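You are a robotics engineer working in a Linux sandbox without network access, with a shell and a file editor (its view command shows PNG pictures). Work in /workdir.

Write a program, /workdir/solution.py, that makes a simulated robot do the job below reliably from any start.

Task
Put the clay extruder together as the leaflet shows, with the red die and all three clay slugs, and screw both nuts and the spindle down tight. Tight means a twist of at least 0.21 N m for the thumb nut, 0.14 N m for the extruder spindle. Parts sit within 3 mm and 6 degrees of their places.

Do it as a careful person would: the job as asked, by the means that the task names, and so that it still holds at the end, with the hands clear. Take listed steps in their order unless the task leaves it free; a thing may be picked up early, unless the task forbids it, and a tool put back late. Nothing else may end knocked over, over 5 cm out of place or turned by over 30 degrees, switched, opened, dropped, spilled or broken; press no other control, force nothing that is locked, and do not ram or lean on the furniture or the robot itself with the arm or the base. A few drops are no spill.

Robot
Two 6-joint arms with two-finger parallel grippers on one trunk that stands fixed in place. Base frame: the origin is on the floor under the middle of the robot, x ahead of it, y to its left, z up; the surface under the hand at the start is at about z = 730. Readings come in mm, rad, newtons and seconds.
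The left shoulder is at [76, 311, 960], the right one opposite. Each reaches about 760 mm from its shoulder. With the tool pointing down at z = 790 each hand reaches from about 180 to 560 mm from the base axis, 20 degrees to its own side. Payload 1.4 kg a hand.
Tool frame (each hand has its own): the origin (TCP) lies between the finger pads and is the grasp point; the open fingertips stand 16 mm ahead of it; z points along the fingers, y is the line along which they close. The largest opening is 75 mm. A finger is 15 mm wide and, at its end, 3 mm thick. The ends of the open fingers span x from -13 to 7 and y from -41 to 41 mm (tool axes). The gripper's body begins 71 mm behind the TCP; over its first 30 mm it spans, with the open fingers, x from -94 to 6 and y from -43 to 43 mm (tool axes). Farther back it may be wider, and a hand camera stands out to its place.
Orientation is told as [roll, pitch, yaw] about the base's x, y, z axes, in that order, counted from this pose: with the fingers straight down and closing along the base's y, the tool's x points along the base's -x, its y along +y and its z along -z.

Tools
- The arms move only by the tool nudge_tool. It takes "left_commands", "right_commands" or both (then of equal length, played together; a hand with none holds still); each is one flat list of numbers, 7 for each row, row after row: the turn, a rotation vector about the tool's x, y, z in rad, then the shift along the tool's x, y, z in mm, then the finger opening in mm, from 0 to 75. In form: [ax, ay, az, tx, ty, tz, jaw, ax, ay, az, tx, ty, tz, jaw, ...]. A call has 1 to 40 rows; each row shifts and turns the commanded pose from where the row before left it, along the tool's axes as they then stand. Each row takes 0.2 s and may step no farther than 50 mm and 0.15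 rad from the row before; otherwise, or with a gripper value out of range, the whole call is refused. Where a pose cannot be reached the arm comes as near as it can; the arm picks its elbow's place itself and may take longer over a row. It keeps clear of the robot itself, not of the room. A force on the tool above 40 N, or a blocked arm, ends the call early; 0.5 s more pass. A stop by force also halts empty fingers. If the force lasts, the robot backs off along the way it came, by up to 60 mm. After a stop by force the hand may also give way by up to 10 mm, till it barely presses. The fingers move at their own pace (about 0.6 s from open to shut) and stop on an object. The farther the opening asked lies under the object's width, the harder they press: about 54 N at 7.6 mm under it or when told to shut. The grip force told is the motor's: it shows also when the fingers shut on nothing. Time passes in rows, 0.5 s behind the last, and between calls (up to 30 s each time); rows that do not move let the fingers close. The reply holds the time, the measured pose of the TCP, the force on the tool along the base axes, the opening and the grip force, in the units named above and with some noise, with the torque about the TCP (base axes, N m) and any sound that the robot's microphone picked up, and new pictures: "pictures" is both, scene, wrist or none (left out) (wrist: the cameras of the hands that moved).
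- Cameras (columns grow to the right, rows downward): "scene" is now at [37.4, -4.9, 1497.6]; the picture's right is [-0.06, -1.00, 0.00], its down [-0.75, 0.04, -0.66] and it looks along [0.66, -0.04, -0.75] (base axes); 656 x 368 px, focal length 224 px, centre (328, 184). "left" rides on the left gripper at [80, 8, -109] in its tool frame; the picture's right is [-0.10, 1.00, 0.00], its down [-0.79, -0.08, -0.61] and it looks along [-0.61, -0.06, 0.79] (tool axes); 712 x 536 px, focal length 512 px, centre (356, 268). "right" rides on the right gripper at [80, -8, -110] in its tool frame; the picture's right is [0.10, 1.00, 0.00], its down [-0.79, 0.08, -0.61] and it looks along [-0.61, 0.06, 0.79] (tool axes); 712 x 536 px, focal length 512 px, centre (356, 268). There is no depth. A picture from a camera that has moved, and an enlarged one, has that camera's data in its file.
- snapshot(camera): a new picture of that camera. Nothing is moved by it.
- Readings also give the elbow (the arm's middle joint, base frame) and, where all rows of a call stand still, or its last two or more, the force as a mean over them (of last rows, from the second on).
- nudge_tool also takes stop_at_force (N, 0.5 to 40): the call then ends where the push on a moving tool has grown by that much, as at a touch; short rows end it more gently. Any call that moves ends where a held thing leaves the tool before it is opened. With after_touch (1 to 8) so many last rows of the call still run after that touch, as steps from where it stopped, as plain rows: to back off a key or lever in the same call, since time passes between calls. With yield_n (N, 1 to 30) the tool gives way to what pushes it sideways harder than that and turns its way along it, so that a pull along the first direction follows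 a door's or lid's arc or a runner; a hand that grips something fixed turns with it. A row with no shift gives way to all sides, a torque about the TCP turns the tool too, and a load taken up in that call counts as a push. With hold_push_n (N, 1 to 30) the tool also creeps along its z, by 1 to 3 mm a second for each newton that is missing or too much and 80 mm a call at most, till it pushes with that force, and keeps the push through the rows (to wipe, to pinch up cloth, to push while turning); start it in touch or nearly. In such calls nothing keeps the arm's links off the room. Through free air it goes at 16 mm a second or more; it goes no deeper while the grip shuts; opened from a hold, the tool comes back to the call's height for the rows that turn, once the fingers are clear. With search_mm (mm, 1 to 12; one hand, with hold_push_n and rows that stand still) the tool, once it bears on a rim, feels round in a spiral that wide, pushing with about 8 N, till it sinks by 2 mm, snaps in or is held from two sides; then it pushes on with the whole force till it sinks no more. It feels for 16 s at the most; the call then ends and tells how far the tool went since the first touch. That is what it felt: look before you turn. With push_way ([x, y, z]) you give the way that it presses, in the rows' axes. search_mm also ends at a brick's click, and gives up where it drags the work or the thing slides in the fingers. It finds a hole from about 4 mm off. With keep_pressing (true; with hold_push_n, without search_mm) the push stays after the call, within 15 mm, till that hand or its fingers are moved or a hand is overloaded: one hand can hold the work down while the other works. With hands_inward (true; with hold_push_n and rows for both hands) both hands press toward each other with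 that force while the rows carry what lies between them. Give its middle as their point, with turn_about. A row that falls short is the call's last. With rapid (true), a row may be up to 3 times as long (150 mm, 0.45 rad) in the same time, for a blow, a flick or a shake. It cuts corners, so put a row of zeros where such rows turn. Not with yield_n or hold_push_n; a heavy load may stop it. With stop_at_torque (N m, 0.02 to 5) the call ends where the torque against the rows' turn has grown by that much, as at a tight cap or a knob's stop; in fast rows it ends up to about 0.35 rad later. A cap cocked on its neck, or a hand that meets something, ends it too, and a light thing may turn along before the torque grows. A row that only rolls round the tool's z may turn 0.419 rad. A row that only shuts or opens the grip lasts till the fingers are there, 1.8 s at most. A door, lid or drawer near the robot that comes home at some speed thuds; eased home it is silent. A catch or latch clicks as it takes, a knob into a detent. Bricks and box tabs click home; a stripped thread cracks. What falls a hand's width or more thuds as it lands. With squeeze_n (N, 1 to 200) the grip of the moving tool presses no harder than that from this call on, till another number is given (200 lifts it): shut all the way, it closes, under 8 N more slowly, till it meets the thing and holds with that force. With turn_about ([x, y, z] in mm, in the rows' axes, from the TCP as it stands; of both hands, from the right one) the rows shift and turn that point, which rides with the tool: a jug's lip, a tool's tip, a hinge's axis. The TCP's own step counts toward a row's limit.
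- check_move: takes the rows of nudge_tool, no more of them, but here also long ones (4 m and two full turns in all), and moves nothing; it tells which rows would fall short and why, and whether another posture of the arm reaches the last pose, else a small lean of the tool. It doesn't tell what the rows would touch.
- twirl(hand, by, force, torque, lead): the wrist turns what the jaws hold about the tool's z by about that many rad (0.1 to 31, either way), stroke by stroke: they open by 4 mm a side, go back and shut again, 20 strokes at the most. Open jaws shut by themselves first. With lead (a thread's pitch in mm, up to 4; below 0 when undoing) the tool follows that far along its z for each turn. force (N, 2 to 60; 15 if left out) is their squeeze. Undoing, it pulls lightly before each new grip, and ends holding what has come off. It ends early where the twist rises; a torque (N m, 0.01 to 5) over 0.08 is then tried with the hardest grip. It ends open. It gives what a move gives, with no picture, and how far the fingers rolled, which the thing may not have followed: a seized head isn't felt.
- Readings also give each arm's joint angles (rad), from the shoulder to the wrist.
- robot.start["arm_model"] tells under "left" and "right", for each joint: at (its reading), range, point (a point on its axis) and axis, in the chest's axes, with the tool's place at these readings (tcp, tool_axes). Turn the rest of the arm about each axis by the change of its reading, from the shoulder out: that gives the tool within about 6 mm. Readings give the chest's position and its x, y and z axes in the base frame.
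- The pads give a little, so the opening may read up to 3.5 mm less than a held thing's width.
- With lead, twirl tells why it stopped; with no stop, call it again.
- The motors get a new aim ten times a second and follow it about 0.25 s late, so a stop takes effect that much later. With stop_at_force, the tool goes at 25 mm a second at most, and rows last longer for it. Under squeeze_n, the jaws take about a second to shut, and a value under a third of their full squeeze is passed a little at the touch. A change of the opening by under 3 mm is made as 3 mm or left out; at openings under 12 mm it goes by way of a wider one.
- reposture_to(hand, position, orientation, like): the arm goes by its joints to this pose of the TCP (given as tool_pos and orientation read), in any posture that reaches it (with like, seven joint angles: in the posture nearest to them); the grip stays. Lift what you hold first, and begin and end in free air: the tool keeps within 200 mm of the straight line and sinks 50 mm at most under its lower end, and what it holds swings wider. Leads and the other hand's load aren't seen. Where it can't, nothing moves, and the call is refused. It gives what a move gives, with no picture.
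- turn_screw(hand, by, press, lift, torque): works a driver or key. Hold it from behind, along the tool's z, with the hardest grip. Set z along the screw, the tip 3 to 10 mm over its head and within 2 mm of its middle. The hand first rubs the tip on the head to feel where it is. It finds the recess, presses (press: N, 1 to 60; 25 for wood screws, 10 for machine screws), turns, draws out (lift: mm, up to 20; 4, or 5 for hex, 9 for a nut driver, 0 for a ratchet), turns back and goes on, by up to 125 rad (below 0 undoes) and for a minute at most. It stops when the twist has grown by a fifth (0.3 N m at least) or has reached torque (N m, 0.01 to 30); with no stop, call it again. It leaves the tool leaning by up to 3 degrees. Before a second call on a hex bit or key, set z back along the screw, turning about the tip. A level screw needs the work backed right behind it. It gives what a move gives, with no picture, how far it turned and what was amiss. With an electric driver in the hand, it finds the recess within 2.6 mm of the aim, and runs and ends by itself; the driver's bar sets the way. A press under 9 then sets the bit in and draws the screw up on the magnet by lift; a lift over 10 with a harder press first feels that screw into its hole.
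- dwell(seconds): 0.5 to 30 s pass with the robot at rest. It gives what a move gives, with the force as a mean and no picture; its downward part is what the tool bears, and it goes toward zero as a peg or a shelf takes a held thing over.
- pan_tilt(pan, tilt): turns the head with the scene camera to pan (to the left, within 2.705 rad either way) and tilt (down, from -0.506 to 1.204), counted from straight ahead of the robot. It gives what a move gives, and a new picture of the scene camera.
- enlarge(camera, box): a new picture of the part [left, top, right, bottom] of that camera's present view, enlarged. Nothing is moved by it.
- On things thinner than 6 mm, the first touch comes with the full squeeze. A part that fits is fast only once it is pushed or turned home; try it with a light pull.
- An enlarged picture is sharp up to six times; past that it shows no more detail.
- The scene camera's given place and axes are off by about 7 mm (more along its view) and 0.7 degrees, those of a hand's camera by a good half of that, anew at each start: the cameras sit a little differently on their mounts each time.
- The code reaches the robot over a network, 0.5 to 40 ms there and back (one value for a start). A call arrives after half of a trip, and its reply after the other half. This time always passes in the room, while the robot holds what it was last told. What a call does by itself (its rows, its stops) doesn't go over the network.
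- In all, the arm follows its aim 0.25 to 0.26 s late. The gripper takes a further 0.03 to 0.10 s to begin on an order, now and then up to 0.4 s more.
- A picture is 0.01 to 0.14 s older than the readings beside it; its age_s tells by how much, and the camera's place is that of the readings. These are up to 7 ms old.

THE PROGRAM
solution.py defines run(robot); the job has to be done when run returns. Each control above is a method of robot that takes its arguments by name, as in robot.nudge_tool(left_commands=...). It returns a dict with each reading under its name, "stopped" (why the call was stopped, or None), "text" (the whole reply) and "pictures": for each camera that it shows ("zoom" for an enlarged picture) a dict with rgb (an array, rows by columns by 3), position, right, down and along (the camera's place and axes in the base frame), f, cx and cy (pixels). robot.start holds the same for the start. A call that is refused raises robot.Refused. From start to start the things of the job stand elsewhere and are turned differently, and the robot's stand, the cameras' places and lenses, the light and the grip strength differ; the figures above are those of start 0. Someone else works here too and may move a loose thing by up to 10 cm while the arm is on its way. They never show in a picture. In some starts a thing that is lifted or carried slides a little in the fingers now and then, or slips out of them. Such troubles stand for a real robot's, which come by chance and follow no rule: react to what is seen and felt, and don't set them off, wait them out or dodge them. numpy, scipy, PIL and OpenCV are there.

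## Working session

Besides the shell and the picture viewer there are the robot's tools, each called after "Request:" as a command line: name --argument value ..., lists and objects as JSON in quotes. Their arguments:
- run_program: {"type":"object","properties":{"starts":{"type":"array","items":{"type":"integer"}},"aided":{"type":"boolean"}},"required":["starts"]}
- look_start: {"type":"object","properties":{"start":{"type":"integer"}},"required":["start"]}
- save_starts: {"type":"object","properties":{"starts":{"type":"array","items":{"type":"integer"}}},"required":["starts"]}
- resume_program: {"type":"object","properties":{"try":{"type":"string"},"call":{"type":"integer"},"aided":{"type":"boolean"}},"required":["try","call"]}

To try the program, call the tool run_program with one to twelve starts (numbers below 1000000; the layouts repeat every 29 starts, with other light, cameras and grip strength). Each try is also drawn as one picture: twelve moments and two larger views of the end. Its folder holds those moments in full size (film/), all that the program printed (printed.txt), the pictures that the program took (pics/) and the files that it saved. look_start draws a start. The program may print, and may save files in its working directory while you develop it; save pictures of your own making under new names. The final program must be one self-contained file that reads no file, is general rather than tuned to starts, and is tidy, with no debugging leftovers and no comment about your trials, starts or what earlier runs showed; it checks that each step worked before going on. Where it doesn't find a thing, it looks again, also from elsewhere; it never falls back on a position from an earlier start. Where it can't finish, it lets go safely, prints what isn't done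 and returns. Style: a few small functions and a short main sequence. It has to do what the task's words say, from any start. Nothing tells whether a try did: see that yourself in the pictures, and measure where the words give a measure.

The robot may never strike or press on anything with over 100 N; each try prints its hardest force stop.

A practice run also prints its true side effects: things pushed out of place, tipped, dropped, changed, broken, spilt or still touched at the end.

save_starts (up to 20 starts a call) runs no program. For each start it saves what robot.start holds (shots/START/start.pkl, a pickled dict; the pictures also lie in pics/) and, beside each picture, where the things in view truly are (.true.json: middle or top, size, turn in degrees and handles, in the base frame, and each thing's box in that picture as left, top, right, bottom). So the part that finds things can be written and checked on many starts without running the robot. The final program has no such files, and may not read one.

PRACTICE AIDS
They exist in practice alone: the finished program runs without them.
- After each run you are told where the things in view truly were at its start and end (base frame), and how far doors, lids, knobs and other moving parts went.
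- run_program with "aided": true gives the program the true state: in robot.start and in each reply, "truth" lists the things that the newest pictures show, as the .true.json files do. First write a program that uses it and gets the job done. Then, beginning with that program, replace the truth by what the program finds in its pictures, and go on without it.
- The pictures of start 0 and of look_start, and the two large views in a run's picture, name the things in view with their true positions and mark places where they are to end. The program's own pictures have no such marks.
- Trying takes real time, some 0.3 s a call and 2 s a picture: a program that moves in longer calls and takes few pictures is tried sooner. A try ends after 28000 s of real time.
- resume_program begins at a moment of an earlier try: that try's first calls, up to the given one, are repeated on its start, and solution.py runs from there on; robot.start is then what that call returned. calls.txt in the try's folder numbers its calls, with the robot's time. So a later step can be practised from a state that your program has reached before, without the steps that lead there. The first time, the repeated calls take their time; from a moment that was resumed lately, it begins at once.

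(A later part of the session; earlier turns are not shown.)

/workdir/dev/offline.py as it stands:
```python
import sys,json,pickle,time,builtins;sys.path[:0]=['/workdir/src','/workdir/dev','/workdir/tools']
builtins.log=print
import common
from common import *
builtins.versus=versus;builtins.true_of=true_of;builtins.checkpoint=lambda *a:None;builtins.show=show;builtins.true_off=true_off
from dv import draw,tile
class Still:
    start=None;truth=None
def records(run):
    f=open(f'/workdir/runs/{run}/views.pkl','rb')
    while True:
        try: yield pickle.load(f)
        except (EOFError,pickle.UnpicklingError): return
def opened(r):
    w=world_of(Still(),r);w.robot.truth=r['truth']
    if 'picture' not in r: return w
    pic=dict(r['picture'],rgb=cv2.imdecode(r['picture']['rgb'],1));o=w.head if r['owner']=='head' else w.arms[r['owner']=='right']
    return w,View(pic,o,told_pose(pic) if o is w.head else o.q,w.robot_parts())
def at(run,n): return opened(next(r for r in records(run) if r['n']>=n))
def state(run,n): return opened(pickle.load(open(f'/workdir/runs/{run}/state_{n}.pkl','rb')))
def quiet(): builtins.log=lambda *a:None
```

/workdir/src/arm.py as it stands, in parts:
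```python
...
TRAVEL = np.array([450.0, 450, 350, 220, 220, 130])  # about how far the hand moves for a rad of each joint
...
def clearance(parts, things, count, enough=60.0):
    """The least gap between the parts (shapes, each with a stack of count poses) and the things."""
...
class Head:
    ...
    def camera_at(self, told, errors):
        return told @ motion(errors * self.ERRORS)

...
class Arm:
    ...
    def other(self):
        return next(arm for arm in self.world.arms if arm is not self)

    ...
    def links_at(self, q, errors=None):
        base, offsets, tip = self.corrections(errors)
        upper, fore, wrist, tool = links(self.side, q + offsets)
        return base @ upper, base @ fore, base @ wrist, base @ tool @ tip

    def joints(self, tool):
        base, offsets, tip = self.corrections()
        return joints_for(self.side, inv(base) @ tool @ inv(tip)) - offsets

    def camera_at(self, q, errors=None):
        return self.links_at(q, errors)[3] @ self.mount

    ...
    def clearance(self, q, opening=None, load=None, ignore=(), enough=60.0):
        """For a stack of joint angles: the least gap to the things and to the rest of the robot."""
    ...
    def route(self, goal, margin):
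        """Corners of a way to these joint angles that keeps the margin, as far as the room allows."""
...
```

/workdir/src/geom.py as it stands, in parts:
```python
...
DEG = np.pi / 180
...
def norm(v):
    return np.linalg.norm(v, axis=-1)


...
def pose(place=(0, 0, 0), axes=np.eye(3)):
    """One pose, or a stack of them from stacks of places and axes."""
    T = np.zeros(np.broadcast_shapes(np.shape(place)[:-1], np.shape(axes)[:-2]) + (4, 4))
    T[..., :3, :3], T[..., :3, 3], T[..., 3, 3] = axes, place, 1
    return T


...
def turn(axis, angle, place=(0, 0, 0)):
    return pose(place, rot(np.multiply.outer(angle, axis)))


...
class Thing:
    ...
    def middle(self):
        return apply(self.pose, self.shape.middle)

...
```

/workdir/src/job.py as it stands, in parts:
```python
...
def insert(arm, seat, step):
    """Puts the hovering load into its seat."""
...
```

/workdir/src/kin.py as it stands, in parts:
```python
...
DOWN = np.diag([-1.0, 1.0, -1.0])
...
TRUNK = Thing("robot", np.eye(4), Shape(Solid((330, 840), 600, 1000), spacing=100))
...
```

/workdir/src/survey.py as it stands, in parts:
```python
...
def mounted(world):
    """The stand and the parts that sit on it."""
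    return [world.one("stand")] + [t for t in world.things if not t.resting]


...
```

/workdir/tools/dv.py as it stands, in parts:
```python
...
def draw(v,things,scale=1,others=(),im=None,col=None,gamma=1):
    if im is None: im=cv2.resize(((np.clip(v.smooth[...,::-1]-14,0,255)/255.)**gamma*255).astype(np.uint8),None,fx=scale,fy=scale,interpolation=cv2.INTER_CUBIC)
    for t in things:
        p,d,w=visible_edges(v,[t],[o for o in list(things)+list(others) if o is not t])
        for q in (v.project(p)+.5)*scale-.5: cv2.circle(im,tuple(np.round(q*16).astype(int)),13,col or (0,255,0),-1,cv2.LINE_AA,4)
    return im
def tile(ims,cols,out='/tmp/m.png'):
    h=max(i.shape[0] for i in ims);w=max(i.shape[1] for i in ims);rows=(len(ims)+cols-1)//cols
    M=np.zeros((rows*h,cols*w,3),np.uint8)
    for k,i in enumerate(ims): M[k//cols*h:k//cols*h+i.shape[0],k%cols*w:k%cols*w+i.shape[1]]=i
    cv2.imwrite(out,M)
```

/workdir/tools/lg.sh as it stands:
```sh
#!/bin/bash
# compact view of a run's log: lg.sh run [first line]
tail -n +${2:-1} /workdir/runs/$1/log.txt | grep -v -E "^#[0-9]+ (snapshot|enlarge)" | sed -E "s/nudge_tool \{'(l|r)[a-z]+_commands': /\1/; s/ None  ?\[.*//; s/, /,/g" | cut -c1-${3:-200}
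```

```bash
cd /workdir; tools/lg.sh 036_start46 1893 160 | grep -v -E "follow|seed|errors" | sed -E 's/ stand \(.*//' | awk 'NR<12 || NR>118' ; ls runs/036_start46/film; python - <<'E'
import sys;sys.path.insert(0,'/workdir/dev')
from offline import *
for r in records('036_start46'):
    if r['n']>1040:
        b=[t['centre'] for t in r['truth'] if 'barrel' in t['name']];print(r['n'],r['by'],r['owner'],b)
E
```

```text
  part 0.88 OFF [ 1.57 -0.05  0.85] TRUE [ 1.  -0.  -0.5] yaw -112.0 tilt 0
CHECKPOINT mounted 934 349
ARC left 70.0 132 (np.int64(1),np.float64(55.0))
#935 r28} t=1377.8 [276.0,-423.0,998.1] F[1.0,-0.8,0.3] M[-0.02,0.02,0.0] o=50.4 g=0.0
#936 l1} t=1378.7 [355.2,187.8,975.7] F[-0.5,-0.2,0.4] M[0.01,-0.02,0.02] o=57.6 g=0.1
#937 l21} t=1383.5 [468.2,14.9,1027.9] F[-0.9,1.4,-0.9] M[-0.03,0.02,0.01] o=57.6 g=0.1
  anchor left 0.0 [0. 0. 0. 0. 0. 0.] [2.92 5.93 6.21]
  knob 0.73 [ 1.07 -1.33  0.4   0.03 -0.09 -0.98] 169.0 TRUE [ 1.  -0.  -0.5] yaw -112.0 tilt 0
#939 l10} t=1386.2 [509.3,49.3,1006.4] F[2.0,-2.9,0.4] M[0.02,0.0,0.05] o=57.6 g=0.1
#940 l17} t=1390.2 [519.1,67.0,1010.3] F[0.3,-0.3,0.4] M[0.01,0.0,0.01] o=57.6 g=0.1
  anchor left 0.0 [0. 0. 0. 0. 0. 0.] [2.92 5.12 5.84]
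  STROKE 12 True 131.99999999999997
#1022 l17} t=1544.2 [511.0,48.2,997.5] F[-0.7,2.1,-0.8] M[-0.01,0.03,-0.03] o=58.5 g=0.1
  anchor left 0.78 [ 0.75 -1.21  0.12 -0.54 -0.31  0.08] [0.38 0.67 2.17]
  knob 0.58 [ 1.4  -2.09 -0.98 -0.48 -0.07 -7.27] 159.8 TRUE [ 1.  -0.  -0.3] yaw -26.0 tilt 0
#1024 l1} t=1545.3 [509.1,47.4,996.2] F[-0.3,1.9,-0.1] M[-0.03,0.01,0.0] o=58.5 g=0.1
#1025 l1,'squeeze_n': 22} t=1546.6 [511.0,45.6,996.1] F[-1.4,4.0,0.5] M[-0.17,-0.16,-0.01] o=45.3 g=22.2
#1026 l17,'stop_at_torque': 0.2} t=1550.5 [519.8,66.0,1000.5] F[-1.5,-1.3,-1.0] M[-0.01,-0.04,0.06] o=45.3 g=21.7
#1027 l1} t=1551.5 [519.3,66.4,998.9] F[-0.9,-0.2,-0.5] M[0.02,0.0,0.04] o=58.2 g=0.0
  STROKE 13 True 131.99999999999997
#1028 l17} t=1555.4 [508.3,48.8,997.1] F[0.2,-0.1,-0.4] M[-0.03,0.06,-0.03] o=58.2 g=0.0
  anchor left 0.77 [-0.31 -2.    1.18 -0.19 -0.15 -0.19] [0.35 0.61 1.87]
  knob 0.78 [ 1.37 -1.69  0.82 -0.23  0.06 15.29] 158.6 TRUE [ 1.  -0.  -0.1] yaw -158.0 tilt 0
#1030 l1} t=1556.4 [510.2,46.3,996.9] F[-1.6,1.3,-0.1] M[0.02,0.0,-0.03] o=58.2 g=0.1
#1031 l1,'squeeze_n': 22} t=1557.7 [511.1,46.4,996.7] F[0.7,-2.7,1.7] M[-0.05,0.08,-0.02] o=45.0 g=22.8
#1032 l17,'stop_at_torque': 0.2} t=1561.7 [519.7,64.4,1000.0] F[-5.1,2.8,0.8] M[0.05,-0.23,0.02] o=45.0 g=21.7
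#1033 l1} t=1563.1 [519.2,64.8,999.8] F[0.5,0.9,0.6] M[0.0,-0.03,0.01] o=58.2 g=0.2
  STROKE 14 True 131.99999999999997
#1034 l17} t=1567.0 [510.7,45.3,995.3] F[-1.7,3.3,-0.3] M[0.01,0.05,-0.02] o=58.2 g=0.0
  anchor left 0.86 [ 2.48 -0.31 -0.17 -0.62 -0.56  0.3 ] [0.34 0.69 1.53]
  knob 0.76 [ 1.22 -1.87  0.07  0.01 -0.02  2.92] 158.3 TRUE [ 1.  -0.  -0.8] yaw 71.0 tilt 0
#1036 l1} t=1568.0 [509.6,47.3,993.2] F[-1.0,2.2,0.4] M[0.02,0.03,0.0] o=58.2 g=0.1
#1037 l1,'squeeze_n': 22} t=1569.5 [511.0,46.0,994.9] F[2.9,-3.0,1.8] M[0.14,0.18,-0.06] o=45.0 g=22.1
#1038 l17,'stop_at_torque': 0.2} t=1573.5 [519.2,65.1,998.5] F[-0.8,1.1,-0.6] M[0.02,-0.04,0.03] o=44.7 g=21.4
#1039 l1} t=1574.4 [519.9,65.2,998.1] F[-1.8,-0.5,-0.3] M[-0.02,0.0,0.05] o=57.9 g=0.1
  STROKE 15 True 131.99999999999997
#1040 l17} t=1578.3 [507.9,48.2,994.4] F[-1.1,1.3,-0.7] M[0.02,0.04,0.03] o=57.9 g=0.0
  anchor left 0.86 [ 2.17 -0.46 -0.28 -0.6  -0.51  0.26] [0.33 0.68 1.32]
  knob 0.76 [ 1.11 -1.77 -0.22  0.1  -0.09 -7.2 ] 157.6 TRUE [ 1.  -0.  -0.1] yaw -60.0 tilt 0
#1042 l1} t=1579.5 [510.0,47.6,994.5] F[-1.1,3.3,-0.6] M[0.02,0.0,0.02] o=57.9 g=0.0
#1043 l1,'squeeze_n': 22} t=1580.8 [511.2,46.7,995.2] F[0.6,1.9,-0.3] M[0.19,-0.04,0.0] o=45.0 g=22.4
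#1044 l17,'stop_at_torque': 0.2} t=1583.0 [508.5,55.4,1002.0] F[-0.9,1.2,0.0] M[-0.04,0.0,-0.25] o=45.0 g=22.6 stopped in row 7 (left hand): the torque grew by 
#1045 l1} t=1583.9 [508.8,55.3,1002.0] F[-0.9,0.4,0.2] M[-0.03,-0.02,-0.03] o=57.9 g=0.0
  STROKE 16 False 52.00000000000001
#1046 l7} t=1585.9 [509.9,49.0,994.6] F[-1.1,2.1,-0.3] M[0.01,0.02,-0.01] o=57.9 g=0.1
  anchor left 0.86 [ 2.17 -0.54 -0.04 -0.61 -0.53  0.25] [0.33 0.69 1.45]
  knob 0.76 [ 1.14 -1.88  0.22  0.   -0.03  0.13] 157.2 TRUE [ 1.  -0.  -0.7] yaw -112.0 tilt 0
#1048 l1} t=1586.9 [510.0,46.9,995.4] F[-0.7,2.4,-0.8] M[-0.03,0.0,-0.01] o=57.9 g=0.0
#1049 l1,'squeeze_n': 200} t=1588.4 [510.8,45.8,995.3] F[1.7,-3.4,1.8] M[0.01,0.06,-0.06] o=44.7 g=56.8
#1050 l34,'stop_at_torque': 0.3} t=1589.3 [511.8,46.9,995.6] F[-0.9,1.0,0.5] M[0.02,-0.28,-0.25] o=44.4 g=55.1 stopped in row 3 (left hand): the torque grew by 
#1051 l1} t=1590.2 [512.2,46.9,995.0] F[0.6,-0.8,-0.1] M[-0.03,0.0,0.01] o=58.5 g=0.1
  STROKE 17 False 0.0
#1052 l1} t=1591.0 [509.8,47.8,996.1] F[-1.3,2.3,-0.7] M[-0.02,0.02,0.0] o=58.5 g=0.2
  anchor left 0.77 [ 1.83 -1.64  0.09 -0.45 -0.52  0.07] [0.37 0.65 2.03]
  knob 0.76 [ 1.05 -2.11  0.33  0.03 -0.2   4.24] 157.3 TRUE [ 1.  -0.  -0.8] yaw -108.0 tilt 0
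#1054 l1} t=1592.1 [508.7,48.3,994.0] F[-0.3,-1.4,0.7] M[-0.03,0.0,0.0] o=58.5 g=0.1
#1055 l1,'squeeze_n': 200} t=1593.5 [510.6,45.7,993.9] F[2.9,-2.6,1.7] M[-0.01,0.19,0.16] o=44.4 g=57.0
#1056 l34,'stop_at_torque': 0.3} t=1594.6 [510.5,47.4,995.0] F[-2.4,2.8,-1.2] M[0.03,-0.2,-0.16] o=44.4 g=56.6 stopped in row 4 (left hand): the torque grew by 
#1057 l1} t=1595.5 [510.1,47.2,995.1] F[-0.6,0.1,0.4] M[-0.04,0.0,-0.02] o=58.5 g=0.0
  STROKE 18 False 4.000000000000005
#1058 l1} t=1596.4 [509.6,48.2,997.3] F[-0.1,0.2,-0.3] M[-0.03,0.0,-0.05] o=58.5 g=0.0
#1059 l10} t=1598.9 [466.7,16.6,1013.6] F[-0.9,2.3,-1.0] M[-0.02,0.04,0.0] o=58.5 g=0.1
  anchor left 0.99 [ 0.65 -3.85 -0.54 -0.53 -0.09 -0.17] [0.33 0.72 2.87]
#1061 r1} t=1600.0 [275.5,-422.5,998.0] F[0.2,0.4,0.3] M[-0.03,-0.01,0.0] o=75.0 g=0.0
  watch 53 24 1.45 50 [  49.06 -237.24  -87.89]
#1062 r24} t=1606.2 [536.9,-63.3,863.5] F[-0.6,0.9,-0.8] M[-0.03,-0.01,-0.04] o=75.0 g=0.0
  anchor right 0.66 [-4.63  0.78  2.17 -0.6  -0.31 -0.92] [0.06 0.06 0.63]
  watch 49 24 0.78 28 [-149.13 -328.14    2.27]
#1064 r8} t=1609.3 [408.4,-145.7,922.5] F[0.8,1.0,-0.5] M[0.0,0.0,0.02] o=75.0 g=0.1
  anchor right 0.8 [-1.13 -4.95  1.07 -0.14 -0.08 -0.35] [0.04 0.05 0.3 ]
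  part 0.67 OFF [ 0.33 -0.32  0.03] TRUE [ 1.  -0.  -0.9] yaw -111.0 tilt 0
#1066 l24} t=1615.3 [270.6,432.0,1000.4] F[0.4,0.6,0.3] M[0.02,-0.01,-0.01] o=58.5 g=0.1 None heard: thud [8.8s]
#1067 r18} t=1619.5 [272.2,-427.6,999.7] F[0.7,-0.4,-0.2] M[0.0,-0.03,0.0] o=75.0 g=0.0
00_0s.png
01_84s.png
02_168s.png
03_276s.png
04_419s.png
05_550s.png
06_635s.png
07_842s.png
08_1112s.png
09_1308s.png
10_1452s.png
11_1620s.png
1041 error_here left [[521.0, 54.0, 841.0]]
1047 error_here left [[521.0, 54.0, 841.0]]
1053 error_here left [[520.0, 54.0, 841.0]]
1060 sight_part left [[518.0, 53.0, 841.0]]
1063 second_view right [[518.0, 53.0, 841.0]]
1065 second_view right [[518.0, 53.0, 841.0]]
1068 run head [[466.0, -27.0, 776.0]]
```

```bash
cd /workdir; export OMP_NUM_THREADS=1; python - <<'E'
import sys;sys.path.insert(0,'/workdir/dev')
from offline import *
ims=[]
for r in records('036_start46'):
    if r['n'] in (1063,1065,1068):
        w,v=opened(r)
        im=draw(v,[],1,gamma=.7);s=620/im.shape[0];ims.append(cv2.resize(im,None,fx=s,fy=s))
        print(r['n'],[(t['name'][-7:],t['centre'],t['tilt']) for t in r['truth']])
    if r['n']==1065: R=r
tile(ims,3)
E
tail -5 runs/036_start46/calls.txt | cut -c1-300; grep -n "heard" runs/036_start46/log.txt | cut -c1-200
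```

```text
1063 [('r stand', [518.0, 54.0, 834.0], 0), (' barrel', [518.0, 53.0, 841.0], 0), ('ay slug', [518.0, 54.0, 864.0], 0), ('ay slug', [519.0, 53.0, 820.0], 0), ('ay slug', [518.0, 53.0, 842.0], 0), (' piston', [518.0, 52.0, 886.0], 0), ('er yoke', [519.0, 54.0, 912.0], 0), ('umb nut', [467.0, 76.0, 925.0], 0), ('umb nut', [570.0, 32.0, 925.0], 0), ('spindle', [519.0, 54.0, 949.0], 0), ('r board', [471.0, 63.0, 753.0], 0), ('leaflet', [811.0, -27.0, 863.0], 0), ('der die', [548.0, 356.0, 749.0], 0), ('der die', [396.0, 356.0, 749.0], 0)]
1065 [('r stand', [518.0, 54.0, 834.0], 0), (' barrel', [518.0, 53.0, 841.0], 0), ('ay slug', [518.0, 54.0, 864.0], 0), ('ay slug', [519.0, 53.0, 820.0], 0), ('ay slug', [518.0, 53.0, 842.0], 0), (' piston', [518.0, 52.0, 886.0], 0), ('er yoke', [519.0, 54.0, 912.0], 0), ('umb nut', [467.0, 76.0, 925.0], 0), ('umb nut', [570.0, 32.0, 925.0], 0), ('spindle', [519.0, 54.0, 949.0], 0), ('r board', [471.0, 63.0, 753.0], 0), ('leaflet', [811.0, -27.0, 863.0], 0), ('der die', [396.0, 356.0, 749.0], 0), ('der die', [548.0, 356.0, 749.0], 0)]
1068 [('r stand', [519.0, 54.0, 834.0], 0), ('der die', [519.0, 55.0, 802.0], 0), (' barrel', [466.0, -27.0, 776.0], 100), ('ay slug', [431.0, -75.0, 753.0], 180), ('ay slug', [496.0, 22.0, 810.0], 39), ('ay slug', [448.0, -51.0, 770.0], 100), ('er yoke', [520.0, 54.0, 912.0], 0), ('umb nut', [467.0, 77.0, 925.0], 0), ('umb nut', [570.0, 32.0, 925.0], 0), ('spindle', [520.0, 54.0, 949.0], 0), ('der die', [396.0, 356.0, 749.0], 0), ('der die', [548.0, 356.0, 749.0], 0)]
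1064 1609.3 s nudge_tool
1065 1609.3 s enlarge
1066 1615.3 s nudge_tool
1067 1619.5 s nudge_tool
1068 1619.5 s enlarge
2115:#1066 nudge_tool {'left_commands': 24} t=1615.3 [270.6, 432.0, 1000.4] F[0.4, 0.6, 0.3] M[0.02, -0.01, -0.01] o=58.5 g=0.1 None heard: thud [8.8s]
```

View /tmp/m.png

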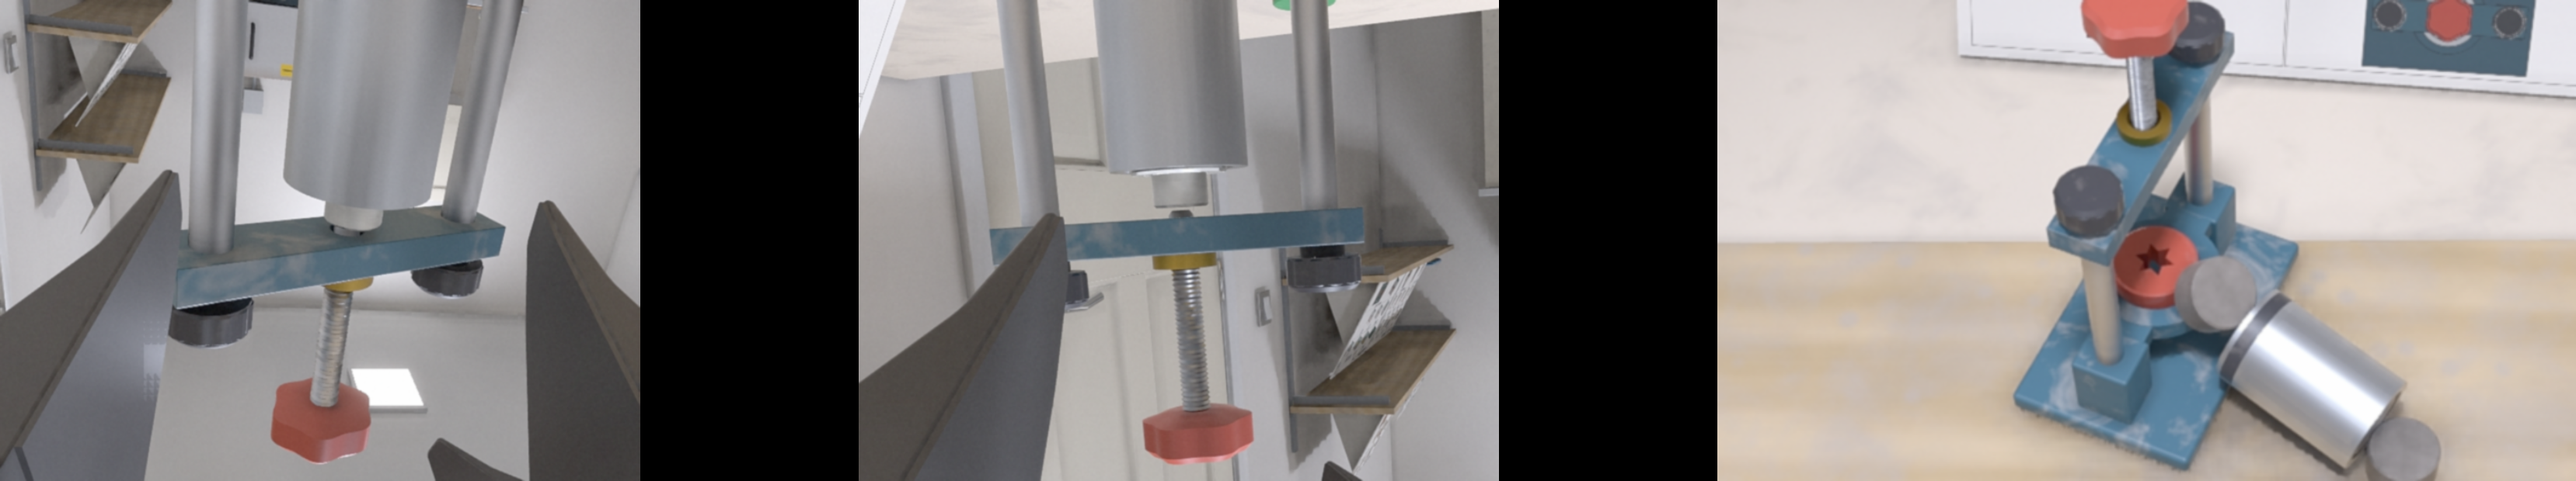

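```bash
cd /workdir; export OMP_NUM_THREADS=1; cat > /tmp/t.py <<'E'
import sys;sys.path.insert(0,'/workdir/dev')
from offline import *
R=[r for r in records('036_start46') if r['n']==1065][0]
w,v=opened(R);a=w.arms[0]
print(a.q,a.tool, R['readings']['left_joint angles'])
goal=a.joints(turn(Z, 30 * DEG * a.side, (270,425,1000)) @ pose(axes=DOWN))
c=a.route(goal,20);print(np.array(c))
for p,q in zip(c,c[1:]):
  for s in np.linspace(p,q,13):
    parts=a.parts(s)
    d=[[round(float(clearance([(x.shape,x.pose[None])],[t],1,300)[0])) for x in parts] for t in mounted(w) if t.kind in('barrel','spindle','stand')]
    print(a.links_at(s)[3][:3,3].round(),a.camera_at(s)[:3,3].round(),d)
print([(t.kind,t.middle.round()) for t in w.things])
E
python /tmp/t.py
```

```text
[-0.9   0.75  0.94  1.27  0.36 -1.41] [[  -0.28   -0.58    0.77  467.16]
 [  -0.2     0.81    0.55   17.33]
 [  -0.94   -0.     -0.34 1014.62]
 [   0.      0.      0.      1.  ]] [0.895, 0.747, 0.0, 0.935, 1.267, 2.777, 1.408]
[[-0.9   0.75  0.94  1.27  0.36 -1.41]
 [ 0.56  0.05  1.69  1.36  1.59  0.03]]
[ 467.   17. 1015.] [360. -55. 976.] [[299, 243, 199, 108, 75, 135, 152], [300, 279, 235, 118, 118, 169, 171], [282, 201, 157, 34, 33, 97, 142]]
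[ 479.   73. 1010.] [371.  -5. 985.] [[300, 221, 170, 76, 73, 105, 116], [300, 264, 204, 109, 116, 141, 150], [291, 172, 126, -7, 46, 57, 105]]
[ 482.  127. 1006.] [376.  44. 997.] [[300, 227, 162, 73, 105, 96, 99], [300, 271, 205, 101, 142, 139, 142], [300, 158, 98, 13, 81, 36, 87]]
[ 478.  178. 1003.] [ 375.   91. 1010.] [[300, 236, 169, 85, 141, 96, 101], [300, 280, 213, 119, 176, 139, 152], [300, 165, 103, 40, 116, 51, 90]]
[ 467.  226. 1000.] [ 369.  136. 1025.] [[300, 243, 178, 115, 175, 122, 124], [300, 287, 221, 147, 210, 158, 176], [300, 173, 112, 81, 155, 87, 115]]
[451. 269. 999.] [ 359.  178. 1040.] [[300, 251, 188, 147, 209, 156, 159], [300, 294, 230, 181, 242, 192, 209], [300, 193, 127, 127, 200, 124, 149]]
[430. 307. 998.] [ 344.  219. 1055.] [[300, 263, 219, 178, 243, 189, 197], [300, 300, 248, 213, 272, 226, 246], [300, 225, 171, 171, 245, 167, 187]]
[405. 340. 998.] [ 327.  256. 1069.] [[300, 300, 257, 207, 277, 220, 236], [300, 300, 290, 245, 300, 258, 284], [300, 260, 212, 212, 287, 210, 226]]
[379. 367. 998.] [ 306.  290. 1082.] [[300, 300, 293, 236, 300, 250, 274], [300, 300, 300, 274, 300, 289, 300], [300, 295, 249, 250, 300, 250, 266]]
[351. 389. 999.] [ 282.  321. 1093.] [[300, 300, 300, 265, 300, 278, 300], [300, 300, 300, 300, 300, 300, 300], [300, 300, 284, 285, 300, 287, 300]]
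[323. 406. 999.] [ 256.  348. 1101.] [[300, 300, 300, 285, 300, 300, 300], [300, 300, 300, 300, 300, 300, 300], [300, 300, 300, 300, 300, 300, 300]]
[ 296.  418. 1000.] [ 228.  370. 1106.] [[300, 300, 300, 298, 300, 300, 300], [300, 300, 300, 300, 300, 300, 300], [300, 300, 300, 300, 300, 300, 300]]
[ 270.  425. 1000.] [ 199.  388. 1109.] [[300, 300, 300, 300, 300, 300, 300], [300, 300, 300, 300, 300, 300, 300], [300, 300, 300, 300, 300, 300, 300]]
[('table', array([600.,   0., 715.])), ('board', array([467.,  60., 736.])), ('stand', array([516.,  53., 835.])), ('wall', array([ 500., -686.,  750.])), ('leaflet', array([813., -27., 863.])), ('holder', array([ 433., -225.,  759.])), ('green die', array([542., 354., 749.])), ('yellow die', array([390., 354., 749.])), ('die', array([516.,  53., 803.])), ('barrel', array([516.,  53., 842.])), ('slug', array([516.,  53., 821.])), ('slug', array([516.,  53., 843.])), ('slug', array([516.,  53., 865.])), ('piston', array([516.,  53., 887.])), ('yoke', array([516.,  53., 913.])), ('nut', array([464.,  73., 926.])), ('nut', array([569.,  34., 926.])), ('spindle', array([516.,  54., 951.]))]
```

View /workdir/runs/036_start46/film/10_1452s.png

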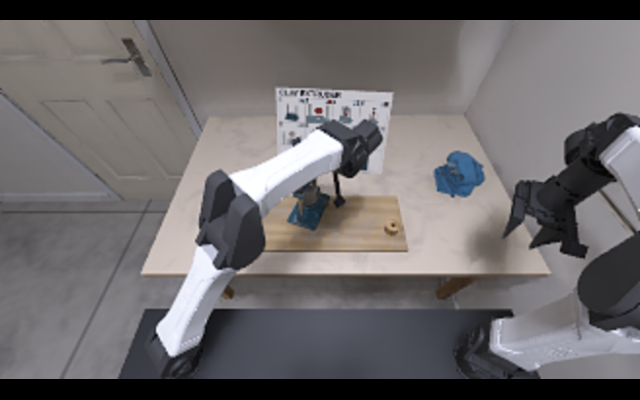

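```bash
cd /workdir; export OMP_NUM_THREADS=1; cat > /tmp/t.py <<'E'
import sys;sys.path.insert(0,'/workdir/dev')
from offline import *
R=[r for r in records('036_start46') if r['n']==1065][0]
w,v=opened(R);a=w.arms[0]
goal=a.joints(turn(Z, 30 * DEG * a.side, (270,425,1000)) @ pose(axes=DOWN))
print(a.clearance(np.array([a.q,goal])), a.clearance(np.array([a.q,goal]),ignore=[a.other]))
q=np.linspace(a.q,goal,int(norm((goal-a.q)*TRAVEL)/12)+2);print(len(q),a.clearance(q,enough=20)[:20])
for x in a.parts(a.q): print([round(float(clearance([(x.shape,x.pose[None])],[t],1,300)[0])) for t in a.other.parts(a.other.q)+[TRUNK]])
for x in a.other.parts(a.other.q): print([round(float(clearance([(x.shape,x.pose[None])],[t],1,300)[0])) for t in a.parts(a.q)])
E
python /tmp/t.py; cat src/calib.py
```

```text
[-14.21  60.  ] [33.95 60.  ]
71 [-14  -4   1   7  -2  -6  -7  -2  -1   4   7  11  15  18  20  20  20  20  20  20]
[300, 300, 300, 300, 208, 253, 300, -117]
[162, 124, 131, 113, 16, 98, 177, 118]
[168, 78, 83, 52, -14, 47, 122, 150]
[300, 165, 170, 80, 80, 103, 194, 271]
[283, 236, 241, 120, 120, 146, 237, 225]
[206, 140, 145, 65, 25, 63, 153, 182]
[230, 148, 153, 100, 41, 72, 133, 170]
[248, 227, 232, 300, 300, 257, 217]
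[259, 90, 57, 167, 175, 132, 104]
[300, 100, 54, 101, 172, 136, 110]
[300, 141, 93, 57, 150, 92, 102]
[284, 114, 53, 84, 95, 75, 39]
[294, 100, 45, 65, 113, 84, 64]
[300, 160, 118, 124, 179, 154, 131]
from arm import *


# ---------------------------------------------------------------- learning the errors of arms and cameras

FINGER_OUTLINE = np.array([[7.34, 23.08, -50.59], [7.11, 7.39, -12.63], [6.65, 2.74, 15.46], [5.77, 0.16, 15.19],
                           [-6.65, -0.26, 12.93], [-40.87, 1.49, -27.26]])
PLAY = spread_of(0.7, 0.15)  # what no model of the errors tells


def fit_mount(arm, views):
    """Finds where the camera sits on the hand, from the outline of the wide open fingers in its pictures."""
    corners = np.array([(FINGER_OUTLINE + [0, OPEN / 2, 0]) * [1, side, 1] for side in (-1, 1)])
    sides = np.diff(corners, axis=1)[:, :, None].repeat(10, axis=2)
    points = (corners[:, :-1, None] + sides * np.linspace(0.12, 0.88, 10)[:, None]).reshape(-1, 3)
    sides = sides.reshape(-1, 3)
    for view in views:
        view.pose = arm.mount
    found = fit(views, [Thing("robot", np.eye(4), PALM)], spread_of([3, 2, 5], 0.5, arm.mount[:3, :3]), pivot=arm.mount[:3, 3],
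                edges_of=lambda view, hand, _: (apply(hand[0].pose, points), unit(sides), norm(sides) / 5))
    if found.score < 0.4:
        raise Trouble(f"the {arm.name} camera doesn't see its fingers")
    arm.mount = inv(found.move) @ arm.mount


class Calibration:
    """One least-squares problem for the errors of head and arms and for the poses of the stand and the board."""

    def __init__(self, world):
        self.world, self.sightings = world, []
        self.anchors = {thing: (thing.at(thing.pose), spread_of([8, 8, slack], [slack / 2, slack / 2, 2]))
                        for thing, slack in ((world.one("stand"), 1.0), (world.one("board"), 0.1))}
        sizes = {owner: len(owner.errors) for owner in (world.head, *world.arms)} | dict.fromkeys(self.anchors, 6)
        self.slots = {key: slice(end - size, end) for (key, size), end in zip(sizes.items(), np.cumsum(list(sizes.values())))}
        self.x = np.concatenate([np.zeros(6) if key in self.anchors else key.errors for key in sizes])
        self.doubt = np.eye(len(self.x))

    def anchor_pose(self, thing, x):
        first, spread = self.anchors[thing]
        return motion(x[..., self.slots[thing]] @ spread.T, first.middle) @ first.pose

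    def seen_as(self, owner, stance, thing, x):
        """The middle of an anchor in a camera's axes, for (a stack of) values of the unknowns."""
        return inv(owner.camera_at(stance, x[..., self.slots[owner]])) @ self.anchor_pose(thing, x) @ pose(thing.shape.middle)

    def likely_motions(self, owner, stance, thing):
        """How far off an anchor may appear in a picture."""
        camera = owner.camera_at(stance, owner.errors)
        moves = gap(thing.pose @ pose(thing.shape.middle), camera @ self.seen_as(owner, stance, thing, self.x + self.doubt))
        return np.linalg.cholesky(moves.T @ moves + 2 * PLAY ** 2)

    def add(self, view):
        """Learns from a picture. Tells whether it showed the stand."""
        for thing in self.anchors:
            view.pose = view.owner.camera_at(view.stance, view.owner.errors)
            found = fit([view], [thing], self.likely_motions(view.owner, view.stance, thing), self.world.all_but(thing))
            log('  cal', thing.kind, round(found.score, 2), gap(pose(thing.middle), found.move @ pose(thing.middle)) / [1, 1, 1, DEG, DEG, DEG])
            if found.score < 0.45:
                return thing.kind != "stand"
            firmness = found.firmness @ inv(np.eye(6) + PLAY ** 2 @ found.firmness) + 1e-6 * np.eye(6)
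            measured = found.move @ thing.pose @ pose(thing.shape.middle)
            self.sightings.append((view.owner, view.stance, thing, view.pose, measured, np.linalg.cholesky(firmness)))
            self.solve()
        return True

    def misses(self, x):
        return np.stack([gap(measured, camera @ self.seen_as(owner, stance, thing, x)) @ weight
                         for owner, stance, thing, camera, measured, weight in self.sightings], -2)

    def solve(self):
        count = len(self.x)
        for round_ in range(4):
            misses = self.misses(self.x + 1e-4 * np.eye(count + 1, count, -1))
            misses *= (1 + (round_ > 0) * norm(misses[0]) ** 2 / 20)[:, None] ** -0.5
            slopes = (misses[1:] - misses[0]).reshape(count, -1) * 1e4
            covariance = inv(slopes @ slopes.T + np.eye(count))
            self.x = self.x - covariance @ (slopes @ misses[0].ravel() + self.x)
        self.doubt = np.linalg.cholesky(covariance).T
        for key, slot in self.slots.items():
            if key in self.anchors:
                key.pose = self.anchor_pose(key, self.x)
            else:
                key.errors = self.x[slot]


def viewpoints(arm, target, near, far, margin, count=1500, steepest=-0.1):
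    """Joint angles, drawn at random, at which the hand is clear of things and its camera has the target in view."""
    rng = arm.world.rng
    toward = heading(target - shoulder(arm.side))
    axes = (turn(Z, toward + rng.normal(0, 0.8, count)) @ turn(Y, -rng.uniform(steepest, steepest + 1.5, count))
            @ turn(X, rng.normal(0, 0.15, count)) @ pose(axes=DOWN))
    sight = unit(np.c_[rng.uniform(-0.15, 0.15, count), rng.uniform(-0.25, 0.05, count), np.ones(count)])
    in_tool = apply(arm.mount, sight * rng.uniform(near, far, (count, 1)))
    q = arm.joints(pose(target) @ axes @ pose(-in_tool))
    q = q[joint_room(q) > 0.12]
    return q[arm.clearance(q, OPEN, enough=margin) >= margin]


def calibrate(calibration, arm, pictures=7):
    """Takes pictures of the stand from the postures that the arm is least sure of."""
    stand = arm.world.one("stand")
    choices, views, good = list(viewpoints(arm, stand.middle, 270, 430, 45, 400))[:80], [], 0
    while choices and len(views) < 2 * pictures and good < pictures:
        worth = [np.log(np.diag(calibration.likely_motions(arm, q, stand))).sum() - norm((q - arm.q) * TRAVEL) / 250 for q in choices]
        arm.travel(choices.pop(np.argmax(worth)), margin=40)
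        views.append(arm.view())
        if len(views) == 2:
            fit_mount(arm, views)
            good += calibration.add(views[0])
        if len(views) >= 2:
            good += calibration.add(views[-1])
    if good < pictures - 2:
        raise Trouble(f"the {arm.name} camera doesn't find the stand")
```

```bash
cd /workdir; ls; wc -l src/*.py; cat src/arm.py
```

```text
dev
old
pics
runs
shots
solution.py
src
start0
tools
  263 src/arm.py
  113 src/calib.py
  283 src/geom.py
  392 src/job.py
   51 src/kin.py
   73 src/main.py
  132 src/plan.py
  117 src/screw.py
  330 src/survey.py
  204 src/vision.py
 1958 total
from kin import *
from vision import *


# ---------------------------------------------------------------- the robot and what it knows of the room

OPEN = 75.0
TRAVEL = np.array([450.0, 450, 350, 220, 220, 130])  # about how far the hand moves for a rad of each joint


class World:
    """The robot's newest readings and the things around it."""

    def __init__(self, robot):
        self.robot, self.readings = robot, robot.start
        self.things, self.mirages = [Thing("table", pose((600, 0, TABLE_Z)))], []
        self.rng = np.random.default_rng(0)
        self.head, self.arms = Head(self), [Arm(self, "left", 1), Arm(self, "right", -1)]

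    def call(self, control, **arguments):
        reply = getattr(self.robot, control)(**arguments)
        if "left_tool_pos" in reply:
            self.readings = reply
        return reply

    def one(self, kind):
        return next(t for t in self.things if t.kind == kind)

    def all_but(self, *things):
        return [t for t in self.things if t not in things]

    def robot_parts(self, without=None):
        return [part for arm in self.arms if arm is not without for part in arm.parts(arm.q)]

    def picture(self, camera, box):
        if box:
            return self.call("enlarge", camera=camera, box=box)["pictures"]["zoom"]
        return self.call("snapshot", camera=camera)["pictures"][camera]


def clearance(parts, things, count, enough=60.0):
    """The least gap between the parts (shapes, each with a stack of count poses) and the things."""
    gaps = np.full(count, enough)
    for shape, poses in parts:
        middles = apply(poses, shape.middle[None])[:, 0]
        for thing in things:
            near = np.flatnonzero(thing.distance(middles) - shape.radius < np.where(gaps < -5, -np.inf, gaps))
            if len(near):
                centres, radii = shape.balls
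                distance = thing.shape.distance(apply(inv(thing.pose) @ poses[near], centres))
                gaps[near] = np.minimum(gaps[near], (distance - radii).min(1))
    return gaps


class Head:
    """The scene camera."""
    ERRORS = np.r_[7, 7, 9, np.full(3, 0.7 * DEG)]
    BERTH = 20.0

    def __init__(self, world):
        self.world, self.errors, self.lens = world, np.zeros(6), world.readings["pictures"]["scene"]

    def camera_at(self, told, errors):
        return told @ motion(errors * self.ERRORS)

    def sight(self):
        return Sight(self.lens, self.camera_at(told_pose(self.lens), self.errors), self.world.robot_parts(), self.BERTH)

    def view(self, points=None, margin=10):
        """A picture of everything, or a close one of some points."""
        picture = self.world.picture("scene", points is not None and self.sight().box(points, margin))
        return View(picture, self, told_pose(picture), self.world.robot_parts())

    def mosaic(self, points):
        """One sharp picture of a wide area, pieced together from enlargements."""
        self.lens = self.world.picture("scene", None)
        sight = self.sight()
        tile, (low, high) = sight.size // 4, np.reshape(sight.box(points, 0), (2, 2))
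        counts = -((low - high) // tile)
        corner = np.clip((low + high - counts * tile) // 2, 0, sight.size - counts * tile)
        boxes = [corner + tile * [[i, j], [i + 1, j + 1]] for j in range(counts[1]) for i in range(counts[0])]
        pictures = [self.world.picture("scene", box.ravel().tolist()) for box in boxes]
        tiles = [exposed_like(p["rgb"], self.lens["rgb"][top:bottom, left:right]) for p, ((left, top), (right, bottom)) in zip(pictures, boxes)]
        picture = dict(pictures[0], rgb=np.vstack([np.hstack(row) for row in np.split(np.array(tiles), counts[1])]))
        return View(picture, self, told_pose(picture), self.world.robot_parts())


class Arm:
    """One arm. Its poses are true ones: the errors of its base, joints and hand are allowed for."""
    ERRORS = np.r_[4, 4, 4, np.array([0.7, 1, 0.7, 1, 1, 1, 2, 2, 3]) * DEG, 2, 2, 2, np.full(3, DEG)]
    BERTH = 0.1

    def __init__(self, world, name, side):
        self.world, self.name, self.side, self.errors, self.load = world, name, side, np.zeros(18), None
        self.lens, self.jaw, self.aim = world.readings["pictures"][name], min(self.opening, OPEN), self.told
        self.mount = inv(self.told) @ told_pose(self.lens)

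    @property
    def other(self):
        return next(arm for arm in self.world.arms if arm is not self)

    @property
    def held(self):
        return self.load.at(self.tool @ self.load.pose)

    def reading(self, what):
        return np.array(self.world.readings[f"{self.name}_{what}"], float)

    @property
    def opening(self):
        return float(self.reading("opening"))

    @property
    def told(self):
        return pose(self.reading("tool_pos"), Rotation.from_euler("xyz", self.reading("orientation")).as_matrix() @ DOWN)

    @property
    def q(self):
        return joints_for(self.side, self.told)

    @property
    def tool(self):
        return self.links_at(self.q)[3]

    @property
    def aimed(self):
        return self.links_at(joints_for(self.side, self.aim))[3]

    def corrections(self, errors=None):
        e = (self.errors if errors is None else errors) * self.ERRORS
        return motion(e[..., :6], shoulder(self.side)), e[..., 6:12], motion(e[..., 12:])

    def links_at(self, q, errors=None):
        base, offsets, tip = self.corrections(errors)
        upper, fore, wrist, tool = links(self.side, q + offsets)
        return base @ upper, base @ fore, base @ wrist, base @ tool @ tip

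    def joints(self, tool):
        base, offsets, tip = self.corrections()
        return joints_for(self.side, inv(base) @ tool @ inv(tip)) - offsets

    def camera_at(self, q, errors=None):
        return self.links_at(q, errors)[3] @ self.mount

    def parts(self, q):
        *limbs, tool = self.links_at(q)
        return [Thing("robot", T, shape) for shape, T in [*zip((UPPER_ARM, FOREARM, WRIST), limbs), *hand_parts(tool, self.opening)]]

    def sight(self, q):
        return Sight(self.lens, self.camera_at(q), self.parts(q) + self.world.robot_parts(without=self))

    def view(self, points=None, margin=10):
        """A picture of everything, or a close one of some points."""
        picture = self.world.picture(self.name, points is not None and self.sight(self.q).box(points, margin))
        return View(picture, self, self.q, self.world.robot_parts())

    def clearance(self, q, opening=None, load=None, ignore=(), enough=60.0):
        """For a stack of joint angles: the least gap to the things and to the rest of the robot."""
        upper, fore, wrist, tool = self.links_at(q)
        hand = hand_parts(tool, self.opening if opening is None else opening) + ([(load.shape, tool @ load.pose)] if load else [])
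        things = [TRUNK] + self.world.all_but(*ignore)
        if self.other not in ignore:
            things += self.other.parts(self.other.q) + ([self.other.held] if self.other.load else [])
        own = [(shape, inv(upper) @ T) for shape, T in hand]
        return np.minimum(clearance(hand + [(WRIST, wrist), (FOREARM, fore)], things, len(q), enough),
                          clearance(own, [Thing("robot", np.eye(4), UPPER_ARM)], len(q), enough))

    def play(self, rows, **options):
        """Plays rows of shifts and turns. Tells why they were cut short, if they were."""
        commands = np.insert(rows, 6, self.jaw, axis=1).ravel().tolist()
        reply = self.world.call("nudge_tool", **{f"{self.name}_commands": commands}, **options)
        if self.load and (self.opening < 12 or "left the tool" in reply["text"]):
            kind, self.load, self.aim = self.load.kind, None, self.told
            raise Trouble(f"the {kind} slipped out of the fingers")
        return reply["stopped"] or "out of reach" in reply["text"] and "out of reach"

    def drive(self, path, touching=False, **stops):
        """Plays one row for each of these joint angles. Tells whether none of the stops came first.

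        A free hand counts from where it stands, which takes up the sag of the joints; one that touches
        something counts from its last aim, so that its push doesn't pile up."""
        aims = [self.aim if touching else self.told]
        for aim in links(self.side, np.asarray(path))[3]:
            aims += [*steps_to(aims[-1], aim, 49, 0.149)]
        steps = inv(aims[:-1]) @ aims[1:]
        rows = np.c_[rotvec(steps[:, :3, :3]), steps[:, :3, 3]]
        for first in range(0, len(rows), 40):
            if why := self.play(rows[first:first + 40], **stops):
                self.aim = self.told
                if not stops:
                    raise Trouble(f"the {self.name} arm was stopped: {why}")
                return False
        self.aim = aims[-1]
        return True

    def glide(self, target, pace=12.0, touching=False, **stops):
        """Goes straight to the target, by pace mm a row. Tells whether none of the stops came first."""
        path = self.joints(steps_to(self.aimed if touching else self.tool, target, pace, pace / 200))
        if joint_room(path).min() < -0.02:
            raise Trouble("the hand can't get there")
        return self.drive(path, touching, **stops)

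    def settle(self, target, within=1.0):
        """Takes up what the soft joints have left of a move."""
        for _ in range(3):
            miss = gap(self.tool, target)
            if max(norm(miss[:3]), 70 * norm(miss[3:])) < within:
                break
            self.glide(target)

    def set_jaw(self, opening, **options):
        self.jaw = float(np.clip(opening, 0, OPEN))
        self.play(np.zeros((1, 6)), **options)

    def route(self, goal, margin):
        """Corners of a way to these joint angles that keeps the margin, as far as the room allows."""
        ends = np.array([self.q, goal])
        end_gaps = self.clearance(ends, load=self.load) - 1

        def advance(a, b):
            """How far the straight way from a to b is free, and whether it is so all along."""
            q = np.linspace(a, b, int(norm((b - a) * TRAVEL) / 12) + 2)
            wanted = np.minimum((end_gaps + 0.1 * norm((q[:, None] - ends) * TRAVEL)).min(1), margin - 1)
            blocked = np.flatnonzero(self.clearance(q[1:], load=self.load, enough=margin) < wanted[1:])
            return (q[max(blocked[0] - 2, 0)], False) if len(blocked) else (b, True)

        def grow(tree, toward):
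            branch = min(tree, key=lambda branch: norm((branch[-1] - toward) * TRAVEL))
            reached, whole = advance(branch[-1], toward)
            tree.append(branch + [reached])
            return whole

        rng, count, trees = self.world.rng, 500, ([[ends[0]]], [[ends[1]]])
        bases = self.links_at(np.linspace(*ends, 5)[rng.choice([0, 0, 1, 2, 3, 4, 4], count)])[3]
        moves = rng.normal([-40, 0, 90], [60, 50, 60], (count, 3)) * rng.uniform(0.2, 1.5, (count, 1))
        vias = self.joints(pose(moves) @ bases @ pose(axes=rot(rng.normal(size=(count, 3)) * 0.2)))
        for turn_, via in enumerate([goal, *vias[joint_room(vias) > 0.05]]):
            grow(trees[turn_ % 2], via)
            if grow(trees[1 - turn_ % 2], trees[turn_ % 2][-1][-1]):
                corners, rest = [ends[0]], trees[0][-1][1:-1] + trees[1][-1][::-1]
                while rest:
                    far = next((i for i in range(len(rest) - 1, 0, -1) if advance(corners[-1], rest[i])[1]), 0)
                    corners, rest = corners + [rest[far]], rest[far + 1:]
                return corners
        if margin < 8:
            raise Trouble("there is no free way for the arm")
        return self.route(goal, margin / 2)

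    def travel(self, goal, margin=20.0):
        """Goes round the things to these joint angles."""
        corners, path = self.route(goal, margin), []
        for a, b in zip(corners, corners[1:]):
            tools = links(self.side, np.linspace(a, b, 11))[3]
            steps = gap(tools[:-1], tools[1:])
            count = int(10 * max(norm(steps[:, :3]).max() / 30, norm(steps[:, 3:]).max() / 0.12)) + 1
            path += [*np.linspace(a, b, count + 1)[1:], b]
        self.drive(path)

    def park(self):
        """Goes up and aside, out of the way of the head's view and of the other arm."""
        place = (270, 425 * self.side, 1000)
        if norm(self.tool[:3, 3] - place) > 20:
            self.travel(self.joints(turn(Z, 30 * DEG * self.side, place) @ pose(axes=DOWN)))
```

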